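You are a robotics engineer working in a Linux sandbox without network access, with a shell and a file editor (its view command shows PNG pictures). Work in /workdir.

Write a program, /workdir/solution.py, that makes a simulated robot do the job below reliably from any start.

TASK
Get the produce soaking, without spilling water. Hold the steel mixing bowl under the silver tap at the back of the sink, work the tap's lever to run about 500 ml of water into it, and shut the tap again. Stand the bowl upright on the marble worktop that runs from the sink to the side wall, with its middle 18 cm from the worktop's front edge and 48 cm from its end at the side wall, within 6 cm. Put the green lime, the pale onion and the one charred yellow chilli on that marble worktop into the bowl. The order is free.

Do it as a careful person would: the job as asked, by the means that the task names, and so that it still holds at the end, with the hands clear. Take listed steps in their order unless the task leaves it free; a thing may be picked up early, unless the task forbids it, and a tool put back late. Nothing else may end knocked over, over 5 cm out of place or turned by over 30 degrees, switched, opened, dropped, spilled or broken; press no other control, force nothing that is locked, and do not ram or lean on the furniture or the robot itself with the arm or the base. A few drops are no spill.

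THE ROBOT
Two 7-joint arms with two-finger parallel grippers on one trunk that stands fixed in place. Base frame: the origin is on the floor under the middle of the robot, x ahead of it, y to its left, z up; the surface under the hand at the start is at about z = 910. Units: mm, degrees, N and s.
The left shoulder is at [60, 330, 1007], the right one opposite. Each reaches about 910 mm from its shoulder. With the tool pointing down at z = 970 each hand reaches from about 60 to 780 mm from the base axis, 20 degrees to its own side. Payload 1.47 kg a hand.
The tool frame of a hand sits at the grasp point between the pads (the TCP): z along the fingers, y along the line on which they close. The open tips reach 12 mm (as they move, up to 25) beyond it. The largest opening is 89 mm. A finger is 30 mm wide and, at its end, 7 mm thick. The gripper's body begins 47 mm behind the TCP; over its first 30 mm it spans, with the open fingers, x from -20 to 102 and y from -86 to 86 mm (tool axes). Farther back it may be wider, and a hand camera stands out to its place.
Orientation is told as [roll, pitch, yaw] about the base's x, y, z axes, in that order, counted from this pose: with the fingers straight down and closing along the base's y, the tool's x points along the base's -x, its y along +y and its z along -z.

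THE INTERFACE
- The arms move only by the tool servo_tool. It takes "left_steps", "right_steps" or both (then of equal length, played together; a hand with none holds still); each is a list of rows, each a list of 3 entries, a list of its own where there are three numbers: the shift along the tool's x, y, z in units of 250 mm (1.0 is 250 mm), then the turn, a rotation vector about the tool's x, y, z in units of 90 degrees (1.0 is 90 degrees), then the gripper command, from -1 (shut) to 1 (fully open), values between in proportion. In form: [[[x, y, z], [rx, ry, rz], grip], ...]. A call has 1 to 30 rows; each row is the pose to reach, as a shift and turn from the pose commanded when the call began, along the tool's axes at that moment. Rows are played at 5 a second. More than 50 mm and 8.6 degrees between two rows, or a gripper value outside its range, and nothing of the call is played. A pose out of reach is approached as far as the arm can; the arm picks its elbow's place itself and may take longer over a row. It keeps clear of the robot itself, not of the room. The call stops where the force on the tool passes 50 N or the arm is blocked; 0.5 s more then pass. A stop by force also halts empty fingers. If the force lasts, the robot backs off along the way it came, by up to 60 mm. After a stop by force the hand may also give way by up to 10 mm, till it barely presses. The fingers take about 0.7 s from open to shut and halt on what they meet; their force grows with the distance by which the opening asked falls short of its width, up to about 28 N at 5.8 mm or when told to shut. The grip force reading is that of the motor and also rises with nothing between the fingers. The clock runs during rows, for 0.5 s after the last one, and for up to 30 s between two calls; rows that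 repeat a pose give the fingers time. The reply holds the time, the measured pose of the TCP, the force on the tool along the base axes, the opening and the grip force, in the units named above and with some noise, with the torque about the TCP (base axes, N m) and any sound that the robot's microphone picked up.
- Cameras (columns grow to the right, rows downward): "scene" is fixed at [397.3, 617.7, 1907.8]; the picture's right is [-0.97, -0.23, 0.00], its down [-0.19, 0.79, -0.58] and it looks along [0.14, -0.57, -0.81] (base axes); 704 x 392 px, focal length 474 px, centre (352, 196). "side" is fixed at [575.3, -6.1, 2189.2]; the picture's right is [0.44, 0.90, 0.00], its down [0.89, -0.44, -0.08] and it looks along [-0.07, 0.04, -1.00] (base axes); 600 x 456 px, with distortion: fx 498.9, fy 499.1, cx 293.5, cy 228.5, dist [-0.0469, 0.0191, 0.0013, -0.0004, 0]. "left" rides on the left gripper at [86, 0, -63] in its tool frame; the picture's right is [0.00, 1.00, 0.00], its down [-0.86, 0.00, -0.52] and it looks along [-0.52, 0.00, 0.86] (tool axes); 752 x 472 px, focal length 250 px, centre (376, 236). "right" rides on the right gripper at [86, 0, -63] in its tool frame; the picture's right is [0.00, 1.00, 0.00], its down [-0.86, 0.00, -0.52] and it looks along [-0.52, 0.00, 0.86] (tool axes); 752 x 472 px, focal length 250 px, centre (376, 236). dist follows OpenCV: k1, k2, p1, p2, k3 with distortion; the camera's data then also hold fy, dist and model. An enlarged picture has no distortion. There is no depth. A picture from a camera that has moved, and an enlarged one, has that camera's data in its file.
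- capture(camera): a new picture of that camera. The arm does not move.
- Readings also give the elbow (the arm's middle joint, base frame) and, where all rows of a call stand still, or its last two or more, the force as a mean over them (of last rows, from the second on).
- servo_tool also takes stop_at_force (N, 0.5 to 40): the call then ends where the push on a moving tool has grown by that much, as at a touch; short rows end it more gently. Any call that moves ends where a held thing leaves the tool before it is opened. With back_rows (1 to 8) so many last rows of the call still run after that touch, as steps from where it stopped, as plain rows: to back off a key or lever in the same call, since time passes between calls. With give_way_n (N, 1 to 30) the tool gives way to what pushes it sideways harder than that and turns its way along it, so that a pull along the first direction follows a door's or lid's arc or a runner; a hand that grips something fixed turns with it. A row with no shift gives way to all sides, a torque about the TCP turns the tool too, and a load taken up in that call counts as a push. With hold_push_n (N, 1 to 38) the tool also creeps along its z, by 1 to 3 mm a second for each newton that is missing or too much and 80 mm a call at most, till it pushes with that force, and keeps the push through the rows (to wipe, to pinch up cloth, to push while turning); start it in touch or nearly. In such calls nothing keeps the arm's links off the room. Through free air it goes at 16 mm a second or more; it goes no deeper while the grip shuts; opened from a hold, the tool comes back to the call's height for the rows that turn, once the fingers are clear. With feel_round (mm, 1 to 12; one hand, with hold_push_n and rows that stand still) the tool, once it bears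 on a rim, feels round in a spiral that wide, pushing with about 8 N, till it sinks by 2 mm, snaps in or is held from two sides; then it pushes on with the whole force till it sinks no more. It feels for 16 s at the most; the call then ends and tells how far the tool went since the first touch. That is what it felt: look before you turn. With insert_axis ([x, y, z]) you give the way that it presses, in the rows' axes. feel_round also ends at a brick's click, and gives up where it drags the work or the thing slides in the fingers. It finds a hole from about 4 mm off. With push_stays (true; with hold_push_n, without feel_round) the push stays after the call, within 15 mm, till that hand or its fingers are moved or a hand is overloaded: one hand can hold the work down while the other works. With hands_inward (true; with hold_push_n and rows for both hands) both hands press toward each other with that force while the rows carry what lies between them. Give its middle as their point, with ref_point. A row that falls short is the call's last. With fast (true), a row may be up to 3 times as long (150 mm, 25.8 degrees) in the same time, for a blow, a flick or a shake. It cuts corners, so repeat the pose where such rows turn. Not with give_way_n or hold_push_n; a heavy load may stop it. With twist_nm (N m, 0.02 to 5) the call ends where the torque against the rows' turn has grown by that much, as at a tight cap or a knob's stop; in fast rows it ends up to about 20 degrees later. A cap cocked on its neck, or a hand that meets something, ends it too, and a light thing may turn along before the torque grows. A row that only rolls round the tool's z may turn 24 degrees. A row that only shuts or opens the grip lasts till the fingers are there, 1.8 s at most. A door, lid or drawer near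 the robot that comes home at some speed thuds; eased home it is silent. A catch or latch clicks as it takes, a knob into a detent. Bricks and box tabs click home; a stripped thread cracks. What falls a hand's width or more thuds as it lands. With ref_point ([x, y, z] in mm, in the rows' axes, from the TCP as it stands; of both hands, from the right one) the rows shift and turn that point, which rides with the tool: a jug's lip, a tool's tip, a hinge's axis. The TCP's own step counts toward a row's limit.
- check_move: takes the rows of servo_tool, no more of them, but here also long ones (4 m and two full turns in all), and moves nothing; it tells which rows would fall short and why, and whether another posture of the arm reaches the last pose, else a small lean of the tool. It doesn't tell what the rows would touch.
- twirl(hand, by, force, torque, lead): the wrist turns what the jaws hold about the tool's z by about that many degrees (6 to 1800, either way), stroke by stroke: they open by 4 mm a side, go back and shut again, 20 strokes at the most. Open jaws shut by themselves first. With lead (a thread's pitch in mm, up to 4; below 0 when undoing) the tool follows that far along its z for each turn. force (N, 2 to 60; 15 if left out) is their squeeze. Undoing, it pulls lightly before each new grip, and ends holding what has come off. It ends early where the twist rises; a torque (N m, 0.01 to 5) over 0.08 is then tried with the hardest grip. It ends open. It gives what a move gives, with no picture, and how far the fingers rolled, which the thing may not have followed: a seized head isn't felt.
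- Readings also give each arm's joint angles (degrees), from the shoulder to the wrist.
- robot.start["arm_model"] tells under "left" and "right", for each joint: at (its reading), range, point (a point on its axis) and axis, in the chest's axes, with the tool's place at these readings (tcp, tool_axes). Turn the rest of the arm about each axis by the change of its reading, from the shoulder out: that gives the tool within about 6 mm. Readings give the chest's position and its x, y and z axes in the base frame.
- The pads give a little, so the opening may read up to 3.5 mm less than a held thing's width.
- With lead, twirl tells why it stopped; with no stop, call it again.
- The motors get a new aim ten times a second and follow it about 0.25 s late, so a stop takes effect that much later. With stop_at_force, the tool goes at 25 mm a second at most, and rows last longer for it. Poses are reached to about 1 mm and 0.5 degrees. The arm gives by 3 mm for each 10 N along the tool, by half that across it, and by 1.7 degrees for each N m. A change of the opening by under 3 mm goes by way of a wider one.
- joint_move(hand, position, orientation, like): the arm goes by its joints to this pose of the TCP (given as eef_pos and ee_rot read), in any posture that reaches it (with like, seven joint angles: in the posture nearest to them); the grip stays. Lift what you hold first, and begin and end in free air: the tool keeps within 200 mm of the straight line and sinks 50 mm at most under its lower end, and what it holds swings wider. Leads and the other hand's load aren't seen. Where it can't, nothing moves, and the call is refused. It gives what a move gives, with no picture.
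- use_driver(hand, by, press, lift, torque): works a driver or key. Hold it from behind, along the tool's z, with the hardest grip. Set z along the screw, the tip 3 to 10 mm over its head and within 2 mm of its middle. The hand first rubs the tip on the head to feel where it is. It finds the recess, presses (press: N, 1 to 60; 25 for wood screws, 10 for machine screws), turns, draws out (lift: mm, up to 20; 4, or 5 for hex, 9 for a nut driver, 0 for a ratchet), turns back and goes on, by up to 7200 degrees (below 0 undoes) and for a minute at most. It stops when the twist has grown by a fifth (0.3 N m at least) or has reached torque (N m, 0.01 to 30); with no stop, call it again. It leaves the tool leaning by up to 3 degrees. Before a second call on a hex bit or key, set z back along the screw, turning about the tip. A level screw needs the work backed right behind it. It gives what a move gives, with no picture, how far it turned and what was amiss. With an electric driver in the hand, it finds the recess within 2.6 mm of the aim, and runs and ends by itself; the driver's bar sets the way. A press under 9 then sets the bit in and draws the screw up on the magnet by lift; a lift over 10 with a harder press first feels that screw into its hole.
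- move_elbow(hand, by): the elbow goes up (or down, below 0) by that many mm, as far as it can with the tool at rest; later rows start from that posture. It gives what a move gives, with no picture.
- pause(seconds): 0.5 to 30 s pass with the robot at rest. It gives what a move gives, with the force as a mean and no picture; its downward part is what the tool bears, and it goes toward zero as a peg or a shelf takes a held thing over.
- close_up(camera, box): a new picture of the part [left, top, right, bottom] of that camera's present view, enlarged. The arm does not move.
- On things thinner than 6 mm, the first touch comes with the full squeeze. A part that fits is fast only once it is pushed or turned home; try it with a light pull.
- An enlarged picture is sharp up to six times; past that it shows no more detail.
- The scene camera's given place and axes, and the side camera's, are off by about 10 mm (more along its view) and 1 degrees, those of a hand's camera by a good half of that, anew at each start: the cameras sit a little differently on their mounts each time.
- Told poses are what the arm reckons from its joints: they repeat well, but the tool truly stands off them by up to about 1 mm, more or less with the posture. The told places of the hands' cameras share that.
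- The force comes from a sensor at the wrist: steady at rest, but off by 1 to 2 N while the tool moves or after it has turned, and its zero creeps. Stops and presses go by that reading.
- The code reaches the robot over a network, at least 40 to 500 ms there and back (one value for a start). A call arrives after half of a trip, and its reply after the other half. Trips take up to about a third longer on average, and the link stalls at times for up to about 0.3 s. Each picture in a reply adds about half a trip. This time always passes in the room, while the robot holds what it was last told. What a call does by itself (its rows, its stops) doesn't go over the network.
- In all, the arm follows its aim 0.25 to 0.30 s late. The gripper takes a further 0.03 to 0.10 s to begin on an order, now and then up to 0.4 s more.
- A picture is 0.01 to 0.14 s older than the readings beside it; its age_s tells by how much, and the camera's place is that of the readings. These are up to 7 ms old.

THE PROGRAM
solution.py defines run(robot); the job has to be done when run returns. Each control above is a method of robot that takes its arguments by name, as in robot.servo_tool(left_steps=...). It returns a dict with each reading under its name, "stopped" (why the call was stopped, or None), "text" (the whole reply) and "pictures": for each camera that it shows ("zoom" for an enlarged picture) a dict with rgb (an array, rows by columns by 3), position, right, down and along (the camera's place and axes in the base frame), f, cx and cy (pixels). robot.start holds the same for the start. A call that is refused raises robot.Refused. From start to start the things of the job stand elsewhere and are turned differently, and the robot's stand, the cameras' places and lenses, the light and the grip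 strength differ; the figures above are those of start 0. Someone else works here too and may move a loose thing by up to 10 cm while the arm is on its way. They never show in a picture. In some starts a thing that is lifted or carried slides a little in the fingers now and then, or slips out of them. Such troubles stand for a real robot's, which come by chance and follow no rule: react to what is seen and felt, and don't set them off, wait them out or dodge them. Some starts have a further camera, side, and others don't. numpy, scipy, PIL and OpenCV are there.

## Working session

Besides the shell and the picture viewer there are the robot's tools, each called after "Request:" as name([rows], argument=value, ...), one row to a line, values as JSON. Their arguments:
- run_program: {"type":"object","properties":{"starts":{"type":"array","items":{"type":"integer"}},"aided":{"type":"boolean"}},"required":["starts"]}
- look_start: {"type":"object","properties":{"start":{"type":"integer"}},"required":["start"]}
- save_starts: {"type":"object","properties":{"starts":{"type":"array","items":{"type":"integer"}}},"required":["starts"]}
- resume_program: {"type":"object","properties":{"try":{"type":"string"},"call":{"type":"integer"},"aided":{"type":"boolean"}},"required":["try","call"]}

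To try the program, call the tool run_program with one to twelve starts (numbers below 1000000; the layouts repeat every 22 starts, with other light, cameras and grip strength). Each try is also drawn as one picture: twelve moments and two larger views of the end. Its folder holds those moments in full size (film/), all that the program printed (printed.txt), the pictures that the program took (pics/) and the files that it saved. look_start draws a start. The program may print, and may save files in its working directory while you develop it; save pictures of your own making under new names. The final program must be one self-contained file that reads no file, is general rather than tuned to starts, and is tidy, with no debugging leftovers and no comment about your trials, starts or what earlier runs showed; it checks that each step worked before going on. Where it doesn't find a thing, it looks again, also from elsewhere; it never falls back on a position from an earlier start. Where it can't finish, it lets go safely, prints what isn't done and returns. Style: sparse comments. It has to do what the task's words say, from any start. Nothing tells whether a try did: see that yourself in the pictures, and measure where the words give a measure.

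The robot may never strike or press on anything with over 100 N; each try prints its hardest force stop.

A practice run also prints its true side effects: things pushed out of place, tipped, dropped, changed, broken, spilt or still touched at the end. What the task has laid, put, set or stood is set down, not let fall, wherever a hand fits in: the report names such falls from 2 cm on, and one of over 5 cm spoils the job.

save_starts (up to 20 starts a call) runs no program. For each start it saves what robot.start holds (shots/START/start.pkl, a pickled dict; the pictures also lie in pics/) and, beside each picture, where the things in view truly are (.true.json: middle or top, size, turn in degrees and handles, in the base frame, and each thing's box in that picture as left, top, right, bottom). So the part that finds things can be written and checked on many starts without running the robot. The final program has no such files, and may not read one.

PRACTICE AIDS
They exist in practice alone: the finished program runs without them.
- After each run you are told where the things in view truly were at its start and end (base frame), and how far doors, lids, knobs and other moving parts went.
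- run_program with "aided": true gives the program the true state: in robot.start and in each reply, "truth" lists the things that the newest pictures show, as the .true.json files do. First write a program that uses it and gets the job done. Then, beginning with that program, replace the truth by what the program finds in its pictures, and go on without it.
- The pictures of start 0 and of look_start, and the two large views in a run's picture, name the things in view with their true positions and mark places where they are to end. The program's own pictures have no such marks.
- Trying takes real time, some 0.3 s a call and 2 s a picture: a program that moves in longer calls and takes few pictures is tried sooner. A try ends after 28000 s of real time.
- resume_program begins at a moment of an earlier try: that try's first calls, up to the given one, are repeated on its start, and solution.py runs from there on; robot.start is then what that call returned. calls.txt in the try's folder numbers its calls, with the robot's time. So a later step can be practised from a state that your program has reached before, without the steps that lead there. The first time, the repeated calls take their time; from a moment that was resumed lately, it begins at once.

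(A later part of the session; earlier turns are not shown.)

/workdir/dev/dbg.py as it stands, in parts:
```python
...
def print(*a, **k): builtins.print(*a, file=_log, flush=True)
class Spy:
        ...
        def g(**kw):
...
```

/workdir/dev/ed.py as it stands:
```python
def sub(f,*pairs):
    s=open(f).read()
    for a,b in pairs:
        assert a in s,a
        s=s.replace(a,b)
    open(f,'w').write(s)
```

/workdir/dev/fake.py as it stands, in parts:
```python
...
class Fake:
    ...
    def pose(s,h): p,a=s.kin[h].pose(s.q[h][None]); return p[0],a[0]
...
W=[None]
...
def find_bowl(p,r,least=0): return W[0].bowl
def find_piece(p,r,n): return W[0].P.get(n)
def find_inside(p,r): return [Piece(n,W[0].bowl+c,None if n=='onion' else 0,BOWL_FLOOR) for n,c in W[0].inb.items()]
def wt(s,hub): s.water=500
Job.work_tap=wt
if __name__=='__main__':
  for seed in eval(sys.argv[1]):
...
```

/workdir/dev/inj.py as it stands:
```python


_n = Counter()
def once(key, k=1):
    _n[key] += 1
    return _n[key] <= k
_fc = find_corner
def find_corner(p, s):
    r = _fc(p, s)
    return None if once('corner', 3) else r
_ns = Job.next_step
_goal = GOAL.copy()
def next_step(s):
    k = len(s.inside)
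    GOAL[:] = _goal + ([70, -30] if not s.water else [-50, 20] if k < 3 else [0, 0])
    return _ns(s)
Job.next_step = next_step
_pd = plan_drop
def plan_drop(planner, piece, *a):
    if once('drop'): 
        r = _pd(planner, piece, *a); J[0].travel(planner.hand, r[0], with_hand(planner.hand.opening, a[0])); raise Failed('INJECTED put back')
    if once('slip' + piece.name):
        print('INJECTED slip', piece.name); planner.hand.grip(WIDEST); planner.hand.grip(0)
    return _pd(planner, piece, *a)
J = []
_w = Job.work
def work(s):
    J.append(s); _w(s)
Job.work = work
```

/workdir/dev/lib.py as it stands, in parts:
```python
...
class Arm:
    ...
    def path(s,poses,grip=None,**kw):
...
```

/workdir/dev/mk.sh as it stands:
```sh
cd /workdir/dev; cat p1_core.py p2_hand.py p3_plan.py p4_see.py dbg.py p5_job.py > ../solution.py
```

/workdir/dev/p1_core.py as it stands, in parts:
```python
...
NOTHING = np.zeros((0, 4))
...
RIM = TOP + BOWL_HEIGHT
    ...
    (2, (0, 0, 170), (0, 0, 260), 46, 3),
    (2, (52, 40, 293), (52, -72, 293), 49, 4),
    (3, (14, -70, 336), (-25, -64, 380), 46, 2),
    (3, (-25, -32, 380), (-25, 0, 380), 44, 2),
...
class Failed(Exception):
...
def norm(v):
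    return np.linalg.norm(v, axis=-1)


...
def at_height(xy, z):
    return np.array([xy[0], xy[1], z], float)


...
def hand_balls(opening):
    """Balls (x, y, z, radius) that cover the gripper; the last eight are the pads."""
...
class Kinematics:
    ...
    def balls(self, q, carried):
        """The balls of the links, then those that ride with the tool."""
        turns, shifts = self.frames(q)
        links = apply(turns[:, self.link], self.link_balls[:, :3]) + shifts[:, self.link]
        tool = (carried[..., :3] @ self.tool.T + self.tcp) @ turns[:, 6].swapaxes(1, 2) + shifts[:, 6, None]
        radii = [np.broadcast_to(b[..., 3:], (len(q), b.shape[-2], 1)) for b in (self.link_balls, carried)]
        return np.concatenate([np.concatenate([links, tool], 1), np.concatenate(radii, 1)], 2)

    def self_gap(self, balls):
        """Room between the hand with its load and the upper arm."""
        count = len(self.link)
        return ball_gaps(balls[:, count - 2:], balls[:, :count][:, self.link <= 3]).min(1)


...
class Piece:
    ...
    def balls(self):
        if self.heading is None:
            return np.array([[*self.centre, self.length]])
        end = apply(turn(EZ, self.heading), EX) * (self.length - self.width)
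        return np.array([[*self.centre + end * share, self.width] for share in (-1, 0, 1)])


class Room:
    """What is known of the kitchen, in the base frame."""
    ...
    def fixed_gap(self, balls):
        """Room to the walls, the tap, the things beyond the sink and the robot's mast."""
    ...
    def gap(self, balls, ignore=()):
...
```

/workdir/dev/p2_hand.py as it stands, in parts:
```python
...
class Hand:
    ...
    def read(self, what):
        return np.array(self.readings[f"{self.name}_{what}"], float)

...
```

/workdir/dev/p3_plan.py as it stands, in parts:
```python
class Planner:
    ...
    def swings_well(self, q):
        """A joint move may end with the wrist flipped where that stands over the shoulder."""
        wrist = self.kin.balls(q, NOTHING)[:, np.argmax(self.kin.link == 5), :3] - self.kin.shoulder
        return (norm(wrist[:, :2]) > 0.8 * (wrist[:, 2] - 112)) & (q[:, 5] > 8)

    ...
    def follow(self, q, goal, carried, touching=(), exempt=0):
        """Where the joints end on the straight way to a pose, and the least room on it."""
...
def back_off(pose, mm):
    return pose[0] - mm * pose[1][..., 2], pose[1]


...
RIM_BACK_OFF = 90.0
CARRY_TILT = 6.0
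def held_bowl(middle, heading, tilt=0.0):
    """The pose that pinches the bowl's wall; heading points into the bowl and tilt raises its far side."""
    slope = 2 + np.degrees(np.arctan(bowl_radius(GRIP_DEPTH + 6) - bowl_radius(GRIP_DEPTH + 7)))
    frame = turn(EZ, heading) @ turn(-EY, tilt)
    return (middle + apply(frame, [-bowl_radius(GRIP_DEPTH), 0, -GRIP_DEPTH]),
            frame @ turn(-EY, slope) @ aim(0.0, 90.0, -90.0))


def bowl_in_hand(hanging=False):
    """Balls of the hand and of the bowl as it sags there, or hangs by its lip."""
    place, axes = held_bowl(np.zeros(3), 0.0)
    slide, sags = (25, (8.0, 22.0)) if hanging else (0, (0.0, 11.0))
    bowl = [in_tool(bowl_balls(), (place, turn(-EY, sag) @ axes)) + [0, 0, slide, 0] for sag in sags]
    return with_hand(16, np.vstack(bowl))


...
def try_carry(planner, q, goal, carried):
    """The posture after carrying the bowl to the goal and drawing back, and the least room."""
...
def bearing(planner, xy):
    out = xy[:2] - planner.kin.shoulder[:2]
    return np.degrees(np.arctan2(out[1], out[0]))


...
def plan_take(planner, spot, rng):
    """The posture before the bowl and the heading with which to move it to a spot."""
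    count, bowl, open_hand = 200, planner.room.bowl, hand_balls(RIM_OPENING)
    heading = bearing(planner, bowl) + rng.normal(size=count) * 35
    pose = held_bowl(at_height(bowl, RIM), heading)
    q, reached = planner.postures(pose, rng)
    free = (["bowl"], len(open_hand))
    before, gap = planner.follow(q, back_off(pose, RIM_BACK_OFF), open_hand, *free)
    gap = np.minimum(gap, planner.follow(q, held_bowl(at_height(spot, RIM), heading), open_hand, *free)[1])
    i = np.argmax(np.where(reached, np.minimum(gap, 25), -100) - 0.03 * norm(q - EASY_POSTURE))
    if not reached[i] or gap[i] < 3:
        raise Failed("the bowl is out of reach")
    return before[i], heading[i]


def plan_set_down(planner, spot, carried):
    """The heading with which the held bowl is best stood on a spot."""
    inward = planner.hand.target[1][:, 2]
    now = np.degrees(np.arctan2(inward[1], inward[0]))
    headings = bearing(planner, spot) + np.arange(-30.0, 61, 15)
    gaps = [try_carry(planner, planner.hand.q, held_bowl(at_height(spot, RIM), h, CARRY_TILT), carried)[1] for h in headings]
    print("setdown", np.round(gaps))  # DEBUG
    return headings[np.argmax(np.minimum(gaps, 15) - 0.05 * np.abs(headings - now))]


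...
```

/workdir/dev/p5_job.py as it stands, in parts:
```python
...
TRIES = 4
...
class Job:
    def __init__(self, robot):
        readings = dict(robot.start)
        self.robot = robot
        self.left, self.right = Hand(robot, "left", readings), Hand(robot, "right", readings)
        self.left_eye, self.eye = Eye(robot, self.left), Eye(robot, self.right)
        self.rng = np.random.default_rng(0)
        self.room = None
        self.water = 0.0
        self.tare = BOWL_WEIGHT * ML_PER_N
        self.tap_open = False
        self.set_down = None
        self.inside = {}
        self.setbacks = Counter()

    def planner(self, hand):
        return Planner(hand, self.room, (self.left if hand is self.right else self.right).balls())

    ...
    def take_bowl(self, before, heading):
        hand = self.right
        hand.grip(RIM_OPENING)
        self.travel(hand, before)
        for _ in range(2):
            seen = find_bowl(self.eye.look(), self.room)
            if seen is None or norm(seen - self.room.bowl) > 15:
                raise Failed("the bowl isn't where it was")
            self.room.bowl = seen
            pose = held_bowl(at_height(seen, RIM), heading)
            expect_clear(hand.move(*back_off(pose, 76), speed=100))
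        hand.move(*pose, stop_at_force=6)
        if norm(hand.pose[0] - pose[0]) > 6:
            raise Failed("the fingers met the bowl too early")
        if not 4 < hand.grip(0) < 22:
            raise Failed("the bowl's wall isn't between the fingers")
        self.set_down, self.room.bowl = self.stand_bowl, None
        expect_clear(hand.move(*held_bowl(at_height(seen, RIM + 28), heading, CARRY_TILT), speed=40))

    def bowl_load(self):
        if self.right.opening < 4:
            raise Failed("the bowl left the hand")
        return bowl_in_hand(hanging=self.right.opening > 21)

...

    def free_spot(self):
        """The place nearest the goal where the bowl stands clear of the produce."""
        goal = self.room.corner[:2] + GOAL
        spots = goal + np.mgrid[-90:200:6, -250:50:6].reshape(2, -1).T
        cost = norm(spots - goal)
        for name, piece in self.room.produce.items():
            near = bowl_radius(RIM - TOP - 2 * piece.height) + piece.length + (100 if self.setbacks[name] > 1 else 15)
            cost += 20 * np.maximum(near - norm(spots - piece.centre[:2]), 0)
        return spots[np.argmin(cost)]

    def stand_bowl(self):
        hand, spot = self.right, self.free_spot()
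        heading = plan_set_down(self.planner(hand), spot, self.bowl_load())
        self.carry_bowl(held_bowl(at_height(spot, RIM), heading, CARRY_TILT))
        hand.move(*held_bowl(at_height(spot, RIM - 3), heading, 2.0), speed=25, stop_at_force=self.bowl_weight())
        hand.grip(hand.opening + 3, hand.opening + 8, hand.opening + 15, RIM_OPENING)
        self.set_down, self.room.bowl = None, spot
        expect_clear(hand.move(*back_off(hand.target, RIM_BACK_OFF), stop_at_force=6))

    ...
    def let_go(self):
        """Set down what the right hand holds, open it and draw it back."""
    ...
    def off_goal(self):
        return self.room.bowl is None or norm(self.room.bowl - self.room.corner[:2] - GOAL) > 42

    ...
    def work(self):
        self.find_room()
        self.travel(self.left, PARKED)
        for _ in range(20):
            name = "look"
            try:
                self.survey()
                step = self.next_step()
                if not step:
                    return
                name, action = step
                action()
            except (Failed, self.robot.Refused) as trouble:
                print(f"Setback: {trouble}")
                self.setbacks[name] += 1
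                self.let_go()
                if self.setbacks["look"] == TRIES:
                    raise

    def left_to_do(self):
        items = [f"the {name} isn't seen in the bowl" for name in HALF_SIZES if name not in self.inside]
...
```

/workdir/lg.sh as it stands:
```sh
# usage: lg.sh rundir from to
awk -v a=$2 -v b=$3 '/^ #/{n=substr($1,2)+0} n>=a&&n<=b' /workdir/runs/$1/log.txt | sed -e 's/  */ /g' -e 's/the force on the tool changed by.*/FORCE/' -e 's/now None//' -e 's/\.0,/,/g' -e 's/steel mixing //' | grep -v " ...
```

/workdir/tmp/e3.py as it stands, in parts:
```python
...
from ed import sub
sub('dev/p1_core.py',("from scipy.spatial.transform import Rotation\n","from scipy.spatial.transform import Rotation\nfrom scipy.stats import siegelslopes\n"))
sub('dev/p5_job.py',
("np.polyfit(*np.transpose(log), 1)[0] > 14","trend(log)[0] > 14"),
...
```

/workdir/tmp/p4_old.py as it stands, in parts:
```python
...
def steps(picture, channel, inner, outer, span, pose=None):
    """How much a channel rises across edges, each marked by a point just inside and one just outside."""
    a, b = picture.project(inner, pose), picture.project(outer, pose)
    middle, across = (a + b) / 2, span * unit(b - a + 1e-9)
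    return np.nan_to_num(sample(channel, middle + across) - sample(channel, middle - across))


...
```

View /workdir/runs/022_start59/film.png

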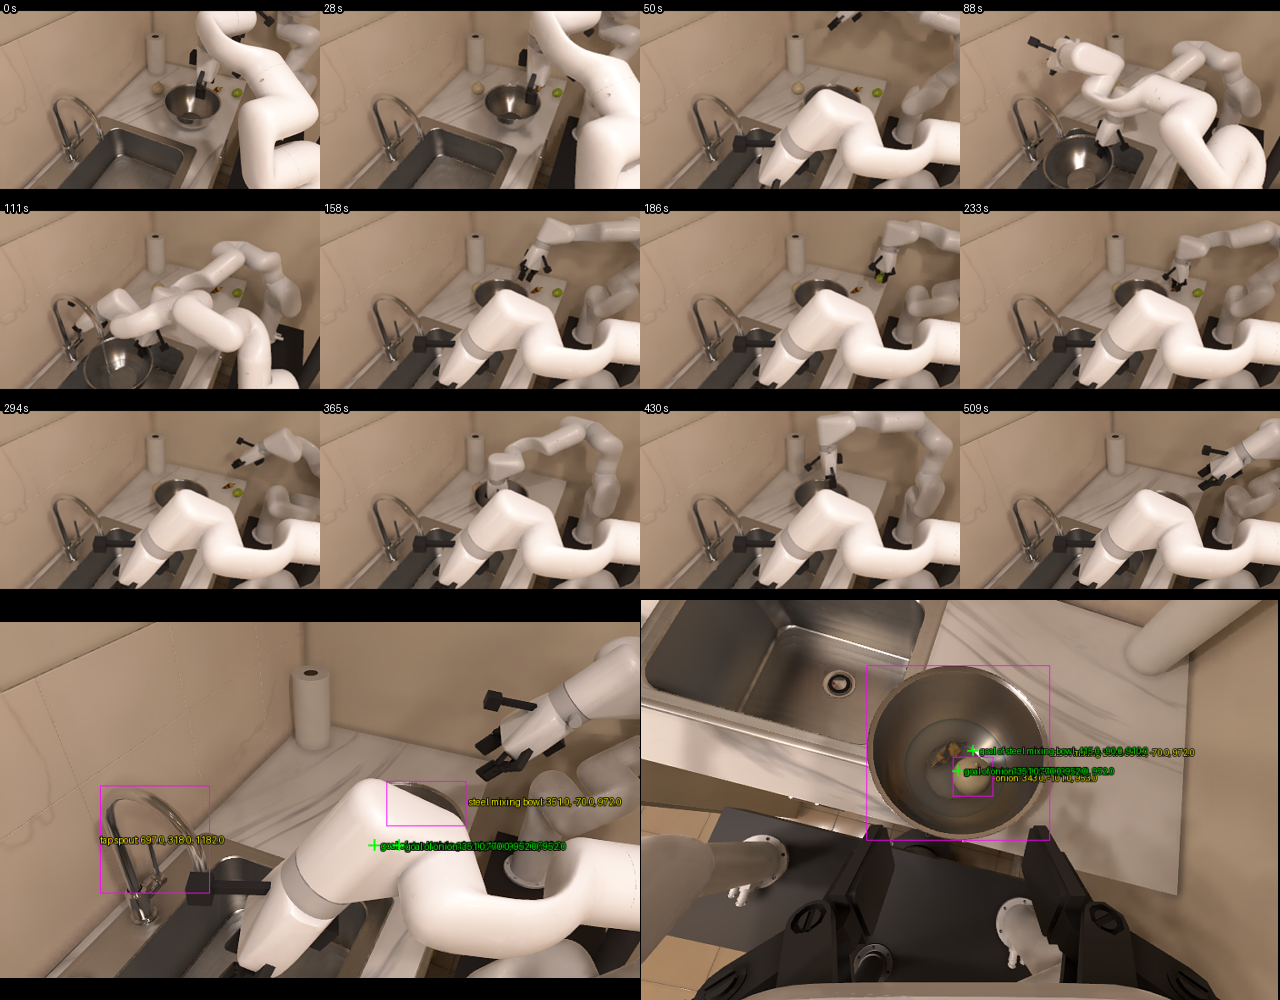

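```bash
cd /workdir; grep -l "leant" runs/01[5-9]*/log.txt runs/02*/log.txt; grep -H setdown runs/0{17,18,20,21}*/log.txt | sed 's/runs.//;s/.log.txt:setdown//' | python3 -c "
import sys,re
print(sorted((max(map(float,re.findall(r'-?\d+\.',l))),l.split()[0][9:]) for l in sys.stdin))"; grep -h "^fill" runs/0{17,18,20,21}*/log.txt | awk '{print $3}' | sort -n | tr '\n' ' '; cat > tmp/g.py <<'E'
import sys; sys.argv=['x']; __name__='x'
exec(open('dev/fake.py').read())
r=Fake(0,0); k=r.kin['right']; room=Room([220,-570])
for q in ([53,-52,11,154,-15,61,-35],[48,-53,16,152,-9,64,-40],[49,-54,17,136,-8,80,-41]):
    b=k.balls(np.array([q],float),hand_balls(20)); g=room.gap(b)[0]; i=g.argmin(); print(g.min(),i,k.link[i],b[0,i],k.self_gap(b))
E
python3 tmp/g.py; wc -l tmp/f2.txt; grep FAIL tmp/f2.txt | cut -c1-900
```

```text
runs/015_start15/log.txt
runs/022_start59/log.txt
[(22.0, '51'), (23.0, '2002'), (23.0, '3007'), (23.0, '44'), (23.0, '45'), (23.0, '46'), (23.0, '47'), (23.0, '49'), (23.0, '55'), (23.0, '57'), (23.0, '59'), (23.0, '60'), (23.0, '8120'), (24.0, '10444'), (24.0, '23456'), (24.0, '41'), (24.0, '4100'), (24.0, '42'), (24.0, '43'), (24.0, '48'), (24.0, '50'), (24.0, '52'), (24.0, '53'), (24.0, '54'), (24.0, '5555'), (24.0, '56'), (24.0, '58'), (24.0, '61'), (24.0, '62'), (24.0, '64'), (24.0, '65'), (24.0, '6789'), (24.0, '7013'), (24.0, '9377'), (25.0, '1001'), (25.0, '40'), (25.0, '77777')]
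21 21 21 21 21 21 21 21 21 21 21 21 22 22 22 22 23 23 23 23 23 23 23 23 23 24 24 24 24 24 24 24 24 24 24 24 24 24 25 25 25 25 2.017429874774166 11 2 [  -6. -519. 1238.   49.] [187.]
11.743419917580923 11 2 [ -28. -509. 1239.   49.] [174.]
8.43090703450207 11 2 [ -28. -513. 1236.   49.] [192.]
55 tmp/f2.txt
```

```bash
cd /workdir; grep -B4 -A2 "leant" runs/015_start15/log.txt | tr -s ' ' | cut -c1-220; cat > tmp/g2.py <<'E'
import sys,glob,re; A=sys.argv[1:]; __name__='x'
exec(open('dev/fake.py').read())
r=Fake(0,0); res=[]
for d in sorted(sum([glob.glob(f'runs/{a}*') for a in A],[])):
    L=open(d+'/log.txt').read(); c=np.array(re.findall(r'corner \[(.*)\]',L)[-1].split(),float)[:2]; room=Room(c)
    for h in 'lr':
        k=r.kin['left' if h=='l' else 'right']
        M=re.findall(r' #(\d+) \w+ %s t.* o (\S+) \S+ q \[(.*?)\]'%h,L); q=np.array([m[2].split() for m in M],float)
        b=k.balls(q,NOTHING); g=room.fixed_gap(b); i,j=np.unravel_index(g.argmin(),g.shape)
        res.append((round(g.min()),d[5:],h,M[i][0],int(k.link[j])))
print(sorted(res)[:25])
E
python3 tmp/g2.py 017 018 020 021 022
```

```text
 #9 capture right
view [-43. -33. -19.] 50 [-18.2 -99.4 -17.8 154.2 -1.2 77.4 -16.9]
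 #10 joint r t22.3 p [ 211 -424 1154] F [0.4, -0.4, 0.0] T [0.07, 0.08, 0.07] o 88.8 0.1 q [ -51 -54 -20 135 -150 -74 118] dq 151
 #11 joint_move REFUSED it found no way there; nothing moved
 #12 joint r t29.7 p [ 216 -404 1607] F [-0.3, -0.4, -0.2] T [-0.07, 0.04, 0.04] o 88.8 0.1 q [ 24 -72 -7 124 -139 36 62] dq 60 the right forearm leant on something, up to 62 N stopped (right hand): the arm was blocked (
TROUBLE a move ended early: stopped (right hand): the arm was blocked (forearm on something outside); the commanded pose is now the measured one
 #13 servo r t30.6 p [ 217 -403 1606] F [-0.16, -0.38, -0.18] T [-0.03, 0.03, 0.01] o 88.8 0.1 q [ 24 -72 -7 125 -140 36 63] the right forearm leant on something, up to 6 N
view [33. 24. 24.] 126 [ -4.3 -51.9 15.2 112.9 5.2 80.5 7. ]
 #14 joint r t34.4 p [ 333 -220 1301] F [0.4, -0.6, -0.1] T [0.1, 0.07, 0.08] o 88.8 0.1 q [ -4 -52 15 113 5 81 7] dq 0 the right forearm leant on something, up to 6 N
 #15 capture right
view [ 0. 0. -0.] 125 [ -4.9 -30.9 2.2 109.9 2.9 58.4 -2.2]
[(-35, '022_start59', 'r', '104', 2), (2, '017_start49', 'l', '37', 4), (2, '020_start60', 'l', '42', 4), (3, '017_start44', 'l', '41', 4), (3, '018_start52', 'l', '64', 4), (3, '021_start4100', 'l', '47', 4), (4, '021_start2002', 'l', '51', 4), (6, '017_start47', 'l', '48', 4), (6, '018_start51', 'l', '42', 4), (6, '020_start56', 'l', '40', 4), (6, '020_start59', 'l', '48', 4), (6, '021_start77777', 'l', '41', 4), (6, '022_start59', 'l', '63', 4), (7, '020_start40', 'l', '44', 4), (7, '020_start43', 'l', '25', 4), (7, '021_start10444', 'l', '43', 4), (7, '021_start3007', 'l', '49', 4), (8, '018_start55', 'l', '39', 4), (8, '022_start55', 'l', '61', 4), (9, '018_start54', 'l', '38', 4), (9, '020_start58', 'l', '44', 4), (9, '020_start62', 'l', '47', 4),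 (9, '021_start23456', 'l', '45', 4), (9, '021_start9377', 'l', '47', 4), (10, '018_start48', 'l', '38', 4)]
```

```bash
cd /workdir; bash lg.sh 022_start59 96 107 150 | grep -v -E "TRUTH|round|circles"; cat > tmp/g.py <<'E'
import sys; sys.argv=['x']; __name__='x'
exec(open('dev/fake.py').read())
import re
r=Fake(0,0); k=r.kin['right']; room=Room([220,-570])
for m in re.findall(r' #(10[2-5]) \w+ r t.* o (\S+) \S+ q \[(.*?)\]',open('runs/022_start59/log.txt').read()):
    b=k.balls(np.array([m[2].split()],float),hand_balls(20)); g=room.fixed_gap(b)[0]; i=g.argmin(); print(m[0],g.min(),i,b[0,i],k.self_gap(b))
E
python3 tmp/g.py
```

```text
 #96 servo r t198.8 p [ 248 -388 941] F [-0.17, 0.01, 0.05] T [0, -0.04, 0.0] o 60.9 0.1 q [ 4 -65 -20 164 -16 79 -62]
 #97 servo r t203.3 p [ 247 -392 1037] F [0.2, 0.1, 0.1] T [-0.01, 0.03, -0.01] o 60.9 0.2 q [ 7 -62 -16 148 -11 92 -62]
view [-0. 1. 2.] 100 [ 5.7 -62.3 6. 125.4 5.3 75.1 -3. ]
 #98 joint r t205.6 p [ 458 -191 1216] F [-0.8, -0.2, 0.0] T [0.03, -0.14, 0.02] o 60.9 0.0 q [ 2 -39 14 127 6 50 0] dq 0
 #99 servo r t207.4 p [ 307 -247 1278] F [-1, 0, -0.1] T [0.03, -0.14, 0.0] o 60.9 0.2 q [ 5 -62 6 125 6 75 -3]
 #100 capture right
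view [-0. 0. -0.] 85 [ 5.4 -31.4 -4.2 110.4 -3.6 58.4 1.9]
 #101 joint r t210.1 p [ 537 -355 1281] F [-0.5, -0.9, -0.4] T [0.08, -0.15, 0.09] o 60.9 0.1 q [ 5 -25 -6 108 -2 54 -1] dq 1
 #102 servo r t211.3 p [ 497 -338 1295] F [-0.7, 0, 0.4] T [0.02, -0.08, 0.03] o 60.9 0.0 q [ 4 -32 -3 110 -3 58 2]
 #103 capture right
chilli [ 365.2 -385.2] 55 1623 1223
view [ 0. 0. -0.] 49 [ 12.9 -91.2 -5.9 148. -21.9 81.9 17.5]
 #104 joint r t214.1 p [ 192 -458 1158] F [-0.3, -0.3, 0.2] T [0.04, -0.06, 0.07] o 60.9 0.0 q [-62 -82 -12 148 22 86 -51] dq 73
 #105 joint r t216.1 p [ 214 -498 1104] F [-0.4, -0.1, 0.0] T [0.03, -0.1, 0.04] o 60.9 0.0 q [-37 -84 -22 157 2 71 -33] dq 6
 #106 joint r t218.2 p [ 271 -478 1048] F [-0.2, -0.1, 0.2] T [0.04, -0.06, 0.04] o 60.9 0.1 q [-16 -78 -16 162 -17 66 -8] dq 0
 #107 joint r t219.5 p [ 351 -422 1108] F [-0.7, -0.1, 0.0] T [0.03, -0.13, 0.05] o 60.9 0.0 q [ 12 -76 -19 158 -33 56 20] dq 1
102 108.69409945400815 11 [ -49. -412. 1281.   49.] [257.]
104 -35.056752183031435 8 [ -47.  -68. 1106.   49.] [150.]
105 14.22727124289895 38 [ 170. -540. 1139.   16.] [167.]
```

```bash
cd /workdir; cat > tmp/g3.py <<'E'
import sys,glob,re; A=sys.argv[1:]; __name__='x'
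exec(open('dev/fake.py').read())
r=Fake(0,0); res=[]
for d in sorted(sum([glob.glob(f'runs/{a}*') for a in A],[])):
    L=open(d+'/log.txt').read()
    for m in re.findall(r' #(\d+) joint (\w) t.* q \[(.*?)\] dq (\d+)',L):
        k=r.kin['left' if m[1]=='l' else 'right']; q=np.array([m[2].split()],float)
        w=k.balls(q,NOTHING)[0,np.argmax(k.link==5),:3]-k.shoulder
        res.append((int(m[3]),q[0,1],norm(w[:2]),w[2]))
        if int(m[3])>7 or norm(w[:2])<170: print(d[5:],m[0],m[1],q[0],'dq',m[3],round(norm(w[:2])),round(w[2]))
    for m in re.findall(r'.*REFUSED.*',L): print(d,m)
R=np.array(res); print(len(R),np.percentile(R[:,2],[0,1,5,20]),np.percentile(R[:,1],[0,1,5,20]))
E
python3 tmp/g3.py 016 017 018 020 021 022
```

```text
016_start17 11 r [ 10. -53. -17. 141. -20.  48.   6.] dq 0 165 298
016_start17 118 r [ 20.  -1.   6. 104.   0.  51.  15.] dq 10 398 293
016_start18 10 r [ -5. -59. -17. 145.  -6.  51. -18.] dq 0 144 284
016_start18 116 r [  28.    2.   -6.   93.   -3.   78. -127.] dq 8 411 339
016_start19 10 r [  3. -55. -16. 141. -10.  50.  -8.] dq 0 154 302
016_start19 55 l [  9.  69. -26.  10.   8.  55.  22.] dq 111 611 204
016_start20 10 r [  3. -55. -16. 141. -10.  50.  -8.] dq 0 154 302
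016_start20 76 r [-10.   5.  21.  91.  -3.  80. -43.] dq 9 425 332
016_start21 10 r [  4. -62.  -6. 154. -10.  44.   3.] dq 0 116 249
016_start21 72 r [26.  6. 16. 86. -1. 93. 85.] dq 8 427 353
016_start22 10 r [ -7. -78. -16. 163. -10.  51. -13.] dq 0 91 210
016_start22 61 r [ -4. -49.  16. 136.  11.  50.  -1.] dq 0 168 318
016_start22 125 r [ 16. -47.   8. 137. -12.  52.  27.] dq 0 167 317
016_start27 10 r [ -5. -59. -17. 145.  -6.  51. -18.] dq 0 144 284
016_start27 83 r [-10.  -1.  33.  94.   2.  91.   5.] dq 21 394 352
016_start37 11 r [-14. -62.   1. 154.   0.  44.   2.] dq 0 111 250
016_start37 63 r [-13. -55.  -2. 148.  -2.  86.   0.] dq 0 137 271
016_start37 102 r [ 10. -50.  10. 142.  -6.  48.  20.] dq 0 159 293
017_start41 58 r [-20. -50.  10. 141.  11.  45.  -6.] dq 1 158 296
017_start41 61 r [ 28.   7.   0.  83. -18.  49.  18.] dq 8 430 365
017_start47 10 r [-13. -68.  -6. 159.   0.  45. -10.] dq 0 97 228
017_start47 94 r [ 11.   1. -11.  85.  -6.  85.  88.] dq 8 394 395
018_start45 65 r [  1.  -3.  18.  92.  -4.  79. -76.] dq 8 379 379
018_start46 46 l [15. -2. 13. 88. 27. 39. -2.] dq 16 379 391
018_start48 87 r [  21.    4.   12.   91.  -16.   78. -119.] dq 11 421 340
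018_start48 98 r [  4. -56. -13. 145. -16.  47.   5.] dq 0 145 285
018_start50 57 r [  2. -63. -11. 153. -14.  46.   4.] dq 0 120 254
018_start50 70 r [36. -2. -7. 96. -4. 86. -5.] dq 8 390 349
018_start50 107 r [  1.  -2.   4.  90.  -3.  76. -59.] dq 13 382 385
018_start51 85 r [30. -2. -4. 96.  2. 88. 44.] dq 20 389 348
018_start52 10 r [  2. -65. -22. 146. -20.  54.  -1.] dq 1 144 281
018_start52 23 r [-16. -58.  -9. 150.   5.  47. -21.] dq 0 133 260
018_start52 28 r [-10.  -1.  14. 104. -22.  31.  15.] dq 14 399 296
018_start52 30 r [ 12. -56.  24. 136.   5.  58.  14.] dq 0 163 321
018_start52 79 r [-29. -56.   5. 148.  16.  45. -17.] dq 1 132 270
018_start52 86 r [ 28. -50.   9. 141.  -7.  51.  10.] dq 0 157 300
018_start52 111 r [-16. -60. -12. 151.   3.  47. -22.] dq 0 131 256
018_start52 116 r [ 14.  -1. -10. 104. -23.  31.  15.] dq 11 399 296
018_start52 118 r [ 36. -52.  10. 143. -13.  53.  22.] dq 1 150 293
018_start52 142 r [-28. -60.   1. 152.  15.  46. -21.] dq 0 117 255
018_start53 12 r [   5.    1.   11.  106.    5.   53. -105.] dq 29 407 266
018_start54 11 r [  21.  -57.    4.  149.    7.   67. -100.] dq 1 128 268
018_start54 65 r [  5.   0.  18.  94.  -1.  81. -94.] dq 20 400 347
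018_start54 104 r [  14.    0.   15.   99.   -7.   68. -158.] dq 14 403 318
018_start55 77 r [-12.   5.  15. 100.  -3.  75.  48.] dq 10 428 275
020_start56 59 r [-12. -61.  14. 154.  13.  43.  -6.] dq 0 125 241
020_start58 88 r [ 11.   0.   9.  97. -10.  66.  17.] dq 9 402 330
020_start59 65 r [-12. -85. -18. 167. -19.  54.   2.] dq 0 83 193
020_start59 69 r [  7. -62. -17. 148. -12.  92. -63.] dq 0 136 273
020_start60 22 l [ 28.   4. -17.  89.   5.  48.   9.] dq 10 418 349
020_start60 61 r [-15. -55.  11. 145.  10.  46.  -4.] dq 0 139 284
020_start61 70 r [  3.   0.   7.  93. -10.  84. -97.] dq 8 399 355
020_start62 63 r [-17. -56.  -6. 149.   1.  44.  -9.] dq 0 137 265
020_start62 68 r [  0.  -1.   4. 104. -22.  30.  13.] dq 17 399 296
020_start62 70 r [ 23. -52.  20. 136.  -4.  57.  21.] dq 0 164 322
020_start62 84 r [ 3.  1. 19. 92.  1. 95.  1.] dq 18 404 352
020_start62 95 r [-30. -54.   1. 146.  19.  47. -28.] dq 0 138 277
020_start62 133 r [ 25.  -1.  -7.  96.   0.  80. -98.] dq 8 395 342
020_start64 71 r [  0. -57. -12. 146.  -7.  47.  -9.] dq 0 140 281
020_start64 83 r [ 21.   1. -21.  97.   8.  80. -61.] dq 12 407 321
020_start65 19 r [  -1.  -58.   22.  145.   33.   74. -130.] dq 3 152 274
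020_start65 117 r [22.  4. 13. 88.  9. 96. 36.] dq 8 417 354
021_start1001 66 r [  2. -63. -11. 153. -14.  46.   4.] dq 0 120 254
021_start1001 71 r [  5.   0.   4. 102. -27.  33.  20.] dq 9 404 302
021_start1001 85 r [  7.  -5.  -9. 100.   1.  85.  49.] dq 9 375 344
021_start1001 97 r [ 11. -70. -19. 152. -24.  54.   6.] dq 1 120 261
021_start10444 22 l [ 27.   4. -17.  89.   6.  48.   8.] dq 9 418 349
021_start10444 64 r [-14. -55.  11. 145.  10.  46.  -4.] dq 0 139 284
021_start2002 80 r [18. -3.  9. 97. 12. 91. 79.] dq 8 384 347
021_start23456 91 r [  20.    5.   12.   91.  -15.   78. -120.] dq 11 426 332
021_start3007 60 r [ -2. -52.  20. 136.  11.  52.   6.] dq 0 164 319
021_start3007 66 r [-18. -77.  -9. 166.   3.  48. -20.] dq 0 79 196
021_start3007 70 r [  0. -52.  -5. 145.  -9.  92. -63.] dq 0 151 282
021_start3007 85 r [  4. -59.   8. 150.   8.  47.  -4.] dq 0 122 265
021_start4100 10 r [-18. -58.  -9. 149.   2.  46. -14.] dq 0 132 267
021_start4100 68 r [  4. -64. -21. 146. -20.  53.  -2.] dq 1 143 282
021_start6789 88 r [ 44.  -2. -19. 104. -22.  59.  57.] dq 12 395 302
021_start77777 89 r [ 36.   0. -11.  94.   2.  88.  44.] dq 15 400 347
021_start9377 71 r [-2. -2. 27. 95.  0. 89.  5.] dq 18 390 353
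022_start42 73 r [-19.  -2.   2. 109.  -2.  74. -48.] dq 9 393 269
022_start42 170 r [ 41.   0.   1. 103. -22.  71. -13.] dq 18 404 296
022_start42 187 r [  5. -53. -13. 143. -16.  46.   5.] dq 0 157 290
022_start44 68 r [-21. -54.  24. 135.  27.  55. -14.] dq 1 169 319
022_start44 111 r [-17. -68.  -8. 158.  -2.  47.  -8.] dq 0 100 233
022_start44 141 r [-11. -67.  -6. 158.   0.  46.  -9.] dq 0 100 232
022_start44 164 r [ -4. -70. -19. 152. -14.  53.  -7.] dq 0 120 259
022_start55 117 r [-18. -61.  -3. 153.   3.  45.  -8.] dq 0 116 252
022_start55 122 r [  2.   0.   8. 102. -27.  33.  20.] dq 8 404 302
022_start55 147 r [ -5. -59.  -7. 150.  -6.  45.  -2.] dq 0 126 266
022_start55 152 r [ 20.   0. -11. 103. -27.  33.  20.] dq 12 404 296
022_start55 176 r [-16. -64.   5. 155.  10.  45. -10.] dq 0 104 246
022_start59 80 r [-11. -86. -18. 167. -19.  54.   3.] dq 0 82 193
022_start59 84 r [  8. -62. -17. 148. -12.  92. -62.] dq 0 136 273
022_start59 94 r [  7. -62. -16. 148. -12.  92. -63.] dq 0 133 275
022_start59 104 r [-62. -82. -12. 148.  22.  86. -51.] dq 73 71 291
022_start59 105 r [-37. -84. -22. 157.   2.  71. -33.] dq 6 107 235
022_start59 106 r [-16. -78. -16. 162. -17.  66.  -8.] dq 0 91 217
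022_start59 107 r [ 12. -76. -19. 158. -33.  56.  20.] dq 1 105 236
022_start59 131 r [-16. -61.  -7. 152.  -3.  45.  -3.] dq 0 120 257
022_start59 146 r [18. -4.  6. 96.  7. 94. 14.] dq 11 377 361
022_start59 155 r [  9. -98. -20. 164. -30.  70.   9.] dq 1 87 210
022_start59 159 r [-14. -55.   2. 147.  -1.  86. -54.] dq 0 135 277
022_start59 173 r [  4. -61.  25. 142.  14.  54.   8.] dq 0 152 293
022_start59 179 r [-26. -98. -17. 167.  -6.  69. -16.] dq 0 70 196
022_start59 210 r [-96. -84. -15. 145.  31. 111. -73.] dq 64 91 300
022_start59 212 r [-75. -57.  20. 158.  37.  80. -46.] dq 4 148 199
022_start59 213 r [-26. -67.   3. 160.  15.  45. -18.] dq 0 97 220
022_start59 247 r [-11. -60.  -4. 154.  -5.  43.   1.] dq 0 122 245
022_start59 278 r [-14. -73. -15. 160.  -1.  50. -24.] dq 0 100 221
runs/022_start59  #211 joint_move REFUSED it found no way there; nothing moved
1315 [ 70. 101. 167. 210.] [-98. -70. -54. -38.]
```

```bash
cd /workdir; pkill -f fake.py; wc -l tmp/f2.txt; grep FAIL tmp/f2.txt | cut -c1-900; grep -o "Setback: [^;]*\|!row" tmp/f[12].txt | cut -d: -f2- | sort | uniq -c; cat > tmp/e4.py <<'E'
import sys; sys.path.insert(0,'dev')
from ed import sub
sub('dev/p1_core.py',("(52, -72, 293), 49, 4)","(52, -72, 293), 56, 4)"),("(-25, -64, 380), 46, 2)","(-25, -64, 380), 52, 2)"))
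sub('dev/p3_plan.py',
('''        return (norm(wrist[:, :2]) > 0.8 * (wrist[:, 2] - 112)) & (q[:, 5] > 8)''',
 '''        return (norm(wrist[:, :2]) > 0.8 * (wrist[:, 2] - 112)) & (wrist[:, 0] > 70) & (q[:, 5] > 8)'''),
('''def plan_set_down(planner, spot, carried):
    """The heading with which the held bowl is best stood on a spot."""''','''def plan_set_down(planner, spots, carried):
    """The first of these spots on which the held bowl can be stood, and the best heading there."""'''),
('''    headings = bearing(planner, spot) + np.arange(-30.0, 61, 15)
    gaps = [try_carry(planner, planner.hand.q, held_bowl(at_height(spot, RIM), h, CARRY_TILT), carried)[1] for h in headings]
    print("setdown", np.round(gaps))  # DEBUG
    return headings[np.argmax(np.minimum(gaps, 15) - 0.05 * np.abs(headings - now))]
''','''    for spot in spots:
        headings = bearing(planner, spot) + np.arange(-30.0, 61, 15)
        goals = [held_bowl(at_height(spot, RIM), heading, CARRY_TILT) for heading in headings]
        gaps = [try_carry(planner, planner.hand.q, goal, carried)[1] for goal in goals]
        print("setdown", np.round(gaps))  # DEBUG
        i = np.argmax(np.minimum(gaps, 15) - 0.05 * np.abs(headings - now))
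        if gaps[i] > 3:
            return spot, headings[i]
    raise Failed("the bowl can't be stood on the worktop")
'''),
('''    gap = np.minimum(gap, planner.follow(q, held_bowl(at_height(spot, RIM), heading), open_hand, *free)[1])
''','''    goal = held_bowl(at_height(spot, RIM), heading)
    for leg in (goal, back_off(goal, RIM_BACK_OFF)):
        gap = np.minimum(gap, planner.follow(q, leg, open_hand, *free)[1])
'''))
sub('dev/p5_job.py',
('''    def free_spot(self):
        """The place nearest the goal where the bowl stands clear of the produce."""''','''    def free_spots(self):
        """Places where the bowl stands clear of the produce, the nearest to the goal first."""'''),
('''        return spots[np.argmin(cost)]
''','''        for _ in range(10):
            spot = spots[np.argmin(cost)]
            cost[norm(spots - spot) < 28] = np.inf
            yield spot
'''),
('''        hand, spot = self.right, self.free_spot()
        heading = plan_set_down(self.planner(hand), spot, self.bowl_load())
''','''        hand = self.right
        spot, heading = plan_set_down(self.planner(hand), self.free_spots(), self.bowl_load())
'''),
("self.free_spot()","next(self.free_spots())"),
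("setbacks","tries"),
('''                self.tries[name] += 1
                self.let_go()
                if self.tries["look"] == TRIES:
                    raise
''','''                self.let_go()
            self.tries[name] += 1
            if self.tries["look"] == TRIES:
                return
'''))
sub('dev/fake.py',("def find_piece(p,r,n): return W[0].P.get(n)","def find_piece(p,r,n): return None if W[0].faults and W[0].pose('right')[0][2]>1130 and W[0].g.random()<.35 else W[0].P.get(n)"))
E
python3 tmp/e4.py; sed -n '/def next_step/,$p' dev/p5_job.py; grep -h setdown runs/01[56]*/log.txt | tr -s ' ' | tr '\n' ' '; grep -c " o 2[1-9]\.[0-9] 2[0-9].* q" runs/0{17,18,20,21}*/log.txt | grep -v ":0" | head -3; grep -h "pause" runs/0{15,16,17,18,20,21}*/log.txt | sed 's/.* o //' | awk '{print int($1)}' | sort -n | uniq -c | tr '\n' ';' | tr -s ' '
```

```text
59 tmp/f2.txt
      1 Setback: the bowl isn't where it was
     24 Setback: the chilli left the hand
      1 Setback: the hand can't get at the chilli
      1 Setback: the hand can't get at the lime
     27 Setback: the lime left the hand
     21 Setback: the onion left the hand
    def next_step(self):
        """The name and action of what is to be done next; None if nothing more can be done."""
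        room, tries = self.room, self.tries
        steps = [("water", self.fetch_water)] if self.water < 0.87 * WANTED_ML else []
        names = sorted(room.produce, key=lambda name: (tries[name], norm(room.produce[name].centre - self.right.kin.shoulder)))
        in_the_way = all(tries[name] > 1 for name in names) and norm(room.bowl - next(self.free_spots())) > 38
        if in_the_way:
            steps.append(("bowl", self.move_bowl))
        steps += [(name, partial(self.put_in, name)) for name in names]
        return next((step for step in steps if tries[step[0]] < TRIES), None)

    def work(self):
        self.find_room()
        self.travel(self.left, PARKED)
        for _ in range(20):
            name = "look"
            try:
                self.survey()
                step = self.next_step()
                if not step:
                    return
                name, action = step
                action()
            except (Failed, self.robot.Refused) as trouble:
                print(f"Setback: {trouble}")
                self.let_go()
            self.tries[name] += 1
            if self.tries["look"] == TRIES:
                return

    def left_to_do(self):
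        items = [f"the {name} isn't seen in the bowl" for name in HALF_SIZES if name not in self.inside]
        if abs(self.water - WANTED_ML) > 0.15 * WANTED_ML:
            items.append(f"the bowl holds about {self.water:.0f} ml of water")
        if self.tap_open:
            items.append("the tap may still run")
        if self.room is None or self.off_goal():
            items.append("the bowl isn't in its place")
        return items


def run(robot):
    robot = Spy(robot)  # DEBUG
    job = Job(robot)
    try:
        job.work()
    except (Failed, robot.Refused) as trouble:
        print(f"Giving up: {trouble}")
    for item in job.left_to_do():
        print(f"Not done: {item}")
setdown [ 21. 20. 18. 23. 22. 2. -100.] setdown [ 23. 22. 20. 23. 25. 2. -100.] setdown [ 20. -9. -13. 1. 22. -100. -100.] setdown [ -7. -40. -45. -31. -13. 11. -100.] setdown [ 20. -12. -19. -7. 18. -100. -100.] setdown [ 22. 24. 23. 24. 25. 3. -100.] setdown [ 23. 24. 22. 22. 24. -100. -100.] setdown [ 24. 21. 19. 24. 24. 2. -100.] setdown [ 24. 24. 21. 23. 13. -100. -100.] setdown [ 24. 24. 20. 22. 22. -100. -100.] setdown [ 20. 22. 21. 23. 24. 6. -100.] setdown [ 22. 21. 23. 24. 24. 23. -100.] setdown [ 22. 19. 19. 23. 22. -100. -100.] setdown [ 23. 24. 24. 23. 8. -100. -100.] setdown [ 23. 23. 23. 23. 22. -100. -100.] setdown [ 21. 22. 24. 23. 23. -100. -100.] setdown [ 20. 22. 23. 23. 22. -100. -100.] setdown [ 23. 23. 25. 23. 25. 12. -100.] setdown [ 6. -19. -16. 3. 24. 9. -100.] runs/017_start41/log.txt:1
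runs/017_start49/log.txt:3
runs/021_start8120/log.txt:7
 164 12; 81 13; 189 14; 138 15; 91 16; 85 17; 18 18; 12 19; 17 20; 14 21;
```

```bash
cd /workdir; cat > tmp/e5.py <<'E'
import sys; sys.path.insert(0,'dev')
from ed import sub
sub('dev/p3_plan.py',("""    for spot in spots:
        headings""","""    wanted = min(3.0, planner.gap(planner.hand.q[None], carried)[0] - 8)
    for spot in spots:
        headings"""),("if gaps[i] > 3:","if gaps[i] > wanted:"))
sub('dev/fake.py',("def wt(s,hub): s.water=500","""def wt(s,hub):
    s.water=500; w=W[0]
    if w.faults and w.g.random()<.5: w.held=(*w.held[:2],24); w.rd['right_opening']=s.right.readings['right_opening']=24; print('~hang',round(s.planner(s.right).room.gap(s.right.kin.balls(s.right.q[None],bowl_in_hand(True))).min()))"""))
E
python3 tmp/e5.py; (timeout 570 python3 dev/fake.py "range(400,460)" f > tmp/f0.txt 2>&1 & timeout 570 python3 dev/fake.py "[s for s in range(500,1500) if Fake(s,0).corner[0]==220]" f > tmp/f1.txt 2>&1; wait); wc -l tmp/f0.txt tmp/f1.txt; grep FAIL tmp/f[01].txt | cut -c1-900; grep -oh "Setback: [^;]*\|!row" tmp/f[01].txt | sort | uniq -c;  grep -oh "~hang [^;]*" tmp/f[01].txt | cut -c7- | sort -n | tr '\n' ' '
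```

```text
  28 tmp/f0.txt
  23 tmp/f1.txt
  51 total
tmp/f1.txt:659 FAIL 153 64s [ 220. -570.] b[277. 489.] chilli[307. 115.] lime[ 31. 163.] onion[417. 192.] h18 | ~moved chilli [254. 135.]; ~hang 26; ~moved chilli [262. 182.]; ~slip chilli; Setback: the chilli left the hand; Setback: the hand can't get at the chilli; Not done: the bowl isn't in its place; 
      4 Setback: the bowl isn't where it was
     16 Setback: the chilli left the hand
      2 Setback: the hand can't get at the chilli
      1 Setback: the hand can't get at the onion
      9 Setback: the lime left the hand
      8 Setback: the onion left the hand
9 16 17 18 19 19 20 20 20 20 20 21 23 23 24 24 25 25 25 25 26 26 35 
```

```bash
cd /workdir; V=1 python3 dev/fake.py "[659]" f | grep -v "^view" | cut -c1-150
```

```text
659 FAIL 153 48s [ 220. -570.] b[277. 489.] chilli[307. 115.] lime[ 31. 163.] onion[417. 192.] h18 | view [0. 1. 0.] 101 [ -2. -63.   8. 126.  11.  76
~moved chilli [254. 135.]
fill 8 23 75 [  19.  -21.  -12.  124.   16.   69. -162.] [(array([337., 870., 975.]), 79, 4, 34, 36)]
~hang 26
setdown [   9.  -13.  -10.    8.   19.    2. -100.]
pick lime 27 h,p,l,s 155 7 0 -1 [-38. -67.   8. 152.   9.  88.  -9.] 1619
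drop lime 20 [-37.  -6.   0.] -2 -3 0 [ 16. -17.  16. 111.   8.  86.  22.]
~moved chilli [262. 182.]
pick chilli 37 h,p,l,s 201 1 0 3 [ -3. -11. -11. 118.  -2.  72. -34.] 2375
pick chilli 36 h,p,l,s 198 -2 0 0 [ 16.  -8. -21. 114.  -4.  76. -23.] 2327
drop chilli 19 [32. 25.  0.] 21 0 13 [ 43. -19. -11. 118.   7.  62. -30.]
~slip chilli
Setback: the chilli left the hand
pick onion 25 h,p,l,s 184 -3 -1 -9 [  2.  25. -11.  71.   5.  87. -12.] 1778
drop onion 17 [39.  6.  0.] -3 5 13 [  56.   -8.  -22.  103.   -2.   79. -141.]
pick chilli 1 h,p,l,s 89 -41 -2 11 [ 25. -11. -32. 124.  37.  72.  70.] 2582
Setback: the hand can't get at the chilli
setdown [ -35.  -78.  -98. -102. -100.  -92.  -71.]
setdown [ -55.  -80. -100. -100. -100. -106. -132.]
setdown [ -47.  -88. -104. -106. -105. -102.  -89.]
setdown [-16. -62. -86. -92. -90. -82. -60.]
setdown [ -64.  -88. -100. -100. -100. -108. -133.]
setdown [ -33.  -64.  -71. -100. -100. -106. -130.]
setdown [ -57.  -95. -107. -106. -107. -107. -102.]
setdown [ -71.  -94. -100. -100. -100. -116. -134.]
setdown [  4. -44. -70. -79. -79. -70. -46.]
setdown [ -35.  -79.  -99. -102. -100.  -91.  -70.]
setdown [ -60.  -86. -100. -100. -100. -112. -135.]
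setdown [ -48.  -89. -105. -107. -106. -102.  -88.]
setdown [-16. -62. -86. -92. -90. -81. -59.]
setdown [ -68.  -93. -100. -100. -100. -112. -137.]
setdown [ -38.  -70. -100. -100. -100. -110. -135.]
setdown [ -58.  -96. -108. -107. -108. -108. -102.]
setdown [ -75.  -98. -100. -100. -100. -119. -137.]
setdown [  4. -44. -70. -79. -79. -69. -45.]
setdown [ -39.  -84. -105. -111. -110. -103.  -85.]
setdown [ -71.  -95. -101. -102. -102. -104. -136.]
setdown [ -52.  -94. -111. -114. -114. -112. -101.]
setdown [ -22.  -70.  -95. -102. -102.  -95.  -78.]
setdown [ -78. -101. -104. -105. -104. -118. -143.]
setdown [ -52.  -82. -100. -100. -100. -117. -143.]
setdown [ -63. -102. -115. -115. -116. -117. -113.]
setdown [ -83. -106. -107. -107. -106. -121. -143.]
setdown [ -4. -54. -82. -92. -93. -87. -68.]
setdown [-32. -75. -94. -98. -96. -87. -66.]
setdown [ -48.  -76. -100. -100. -100. -108. -133.]
setdown [ -44.  -85. -101. -102. -102.  -98.  -84.]
setdown [-12. -58. -81. -87. -86. -77. -54.]
setdown [ -58.  -84. -100. -100. -100. -109. -134.]
setdown [ -25.  -58.  -67. -100. -100. -106. -130.]
setdown [ -53.  -92. -103. -103. -104. -104.  -98.]
setdown [ -66.  -91. -100. -100. -100. -115. -133.]
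setdown [  9. -39. -65. -74. -74. -65. -40.]
pick chilli 25 h,p,l,s 80 -22 0 2 [ 11. -13.  -7. 123.  22.  66.  96.] 2630
drop chilli 21 [-22.  34.   0.] -1 -8 -12 [ 35. -15.  11. 110.   3.  77.  97.]
Not done: the bowl isn't in its place
```

```bash
cd /workdir; cat > tmp/e6.py <<'E'
import sys; sys.path.insert(0,'dev')
from ed import sub
sub('dev/p5_job.py',("""        in_the_way = all(tries[name] > 1 for name in names) and norm(room.bowl - next(self.free_spots())) > 38
        if in_the_way:
            steps.append(("bowl", self.move_bowl))
""","""        misplaced = norm(room.bowl - next(self.free_spots())) > 38
        if misplaced and all(tries[name] > 1 + tries["make room"] for name in names):
            steps.append(("make room" if names else "place", self.move_bowl))
"""),("GOAL) > 42","GOAL) > 52"),("for _ in range(20):\n            name = \"look\"","while self.tries[\"look\"] < TRIES:\n            name = \"look\""),
("""            if self.tries["look"] == TRIES:
                return
""",""))
E
python3 tmp/e6.py; python3 dev/fake.py "[659]" f | cut -c1-400; (nohup python3 dev/fake.py "range(2000,2300)" f > tmp/f2.txt 2>&1 &); bash dev/mk.sh; sed -e "s/if once('slip' + piece.name):/if piece.name != 'lime' and once('slip' + piece.name):/" -e "s/once('corner', 3)/once('corner', 0)/" dev/inj.py >> solution.py; cat >> solution.py <<'E'
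_fr = find_roll
def find_roll(p, r):
    x = _fr(p, r); _n['seenroll'] = x if x is not None else _n['seenroll']
    return None if once('roll', 5) else _n['seenroll']
E
```

```text
659 ok 124 35s [ 220. -570.] b[277. 489.] chilli[307. 115.] lime[ 31. 163.] onion[417. 192.] h18 | ~moved chilli [254. 135.]; ~hang 26; ~moved chilli [262. 182.]; ~slip chilli; Setback: the chilli left the hand; Setback: the hand can't get at the chilli; 
```

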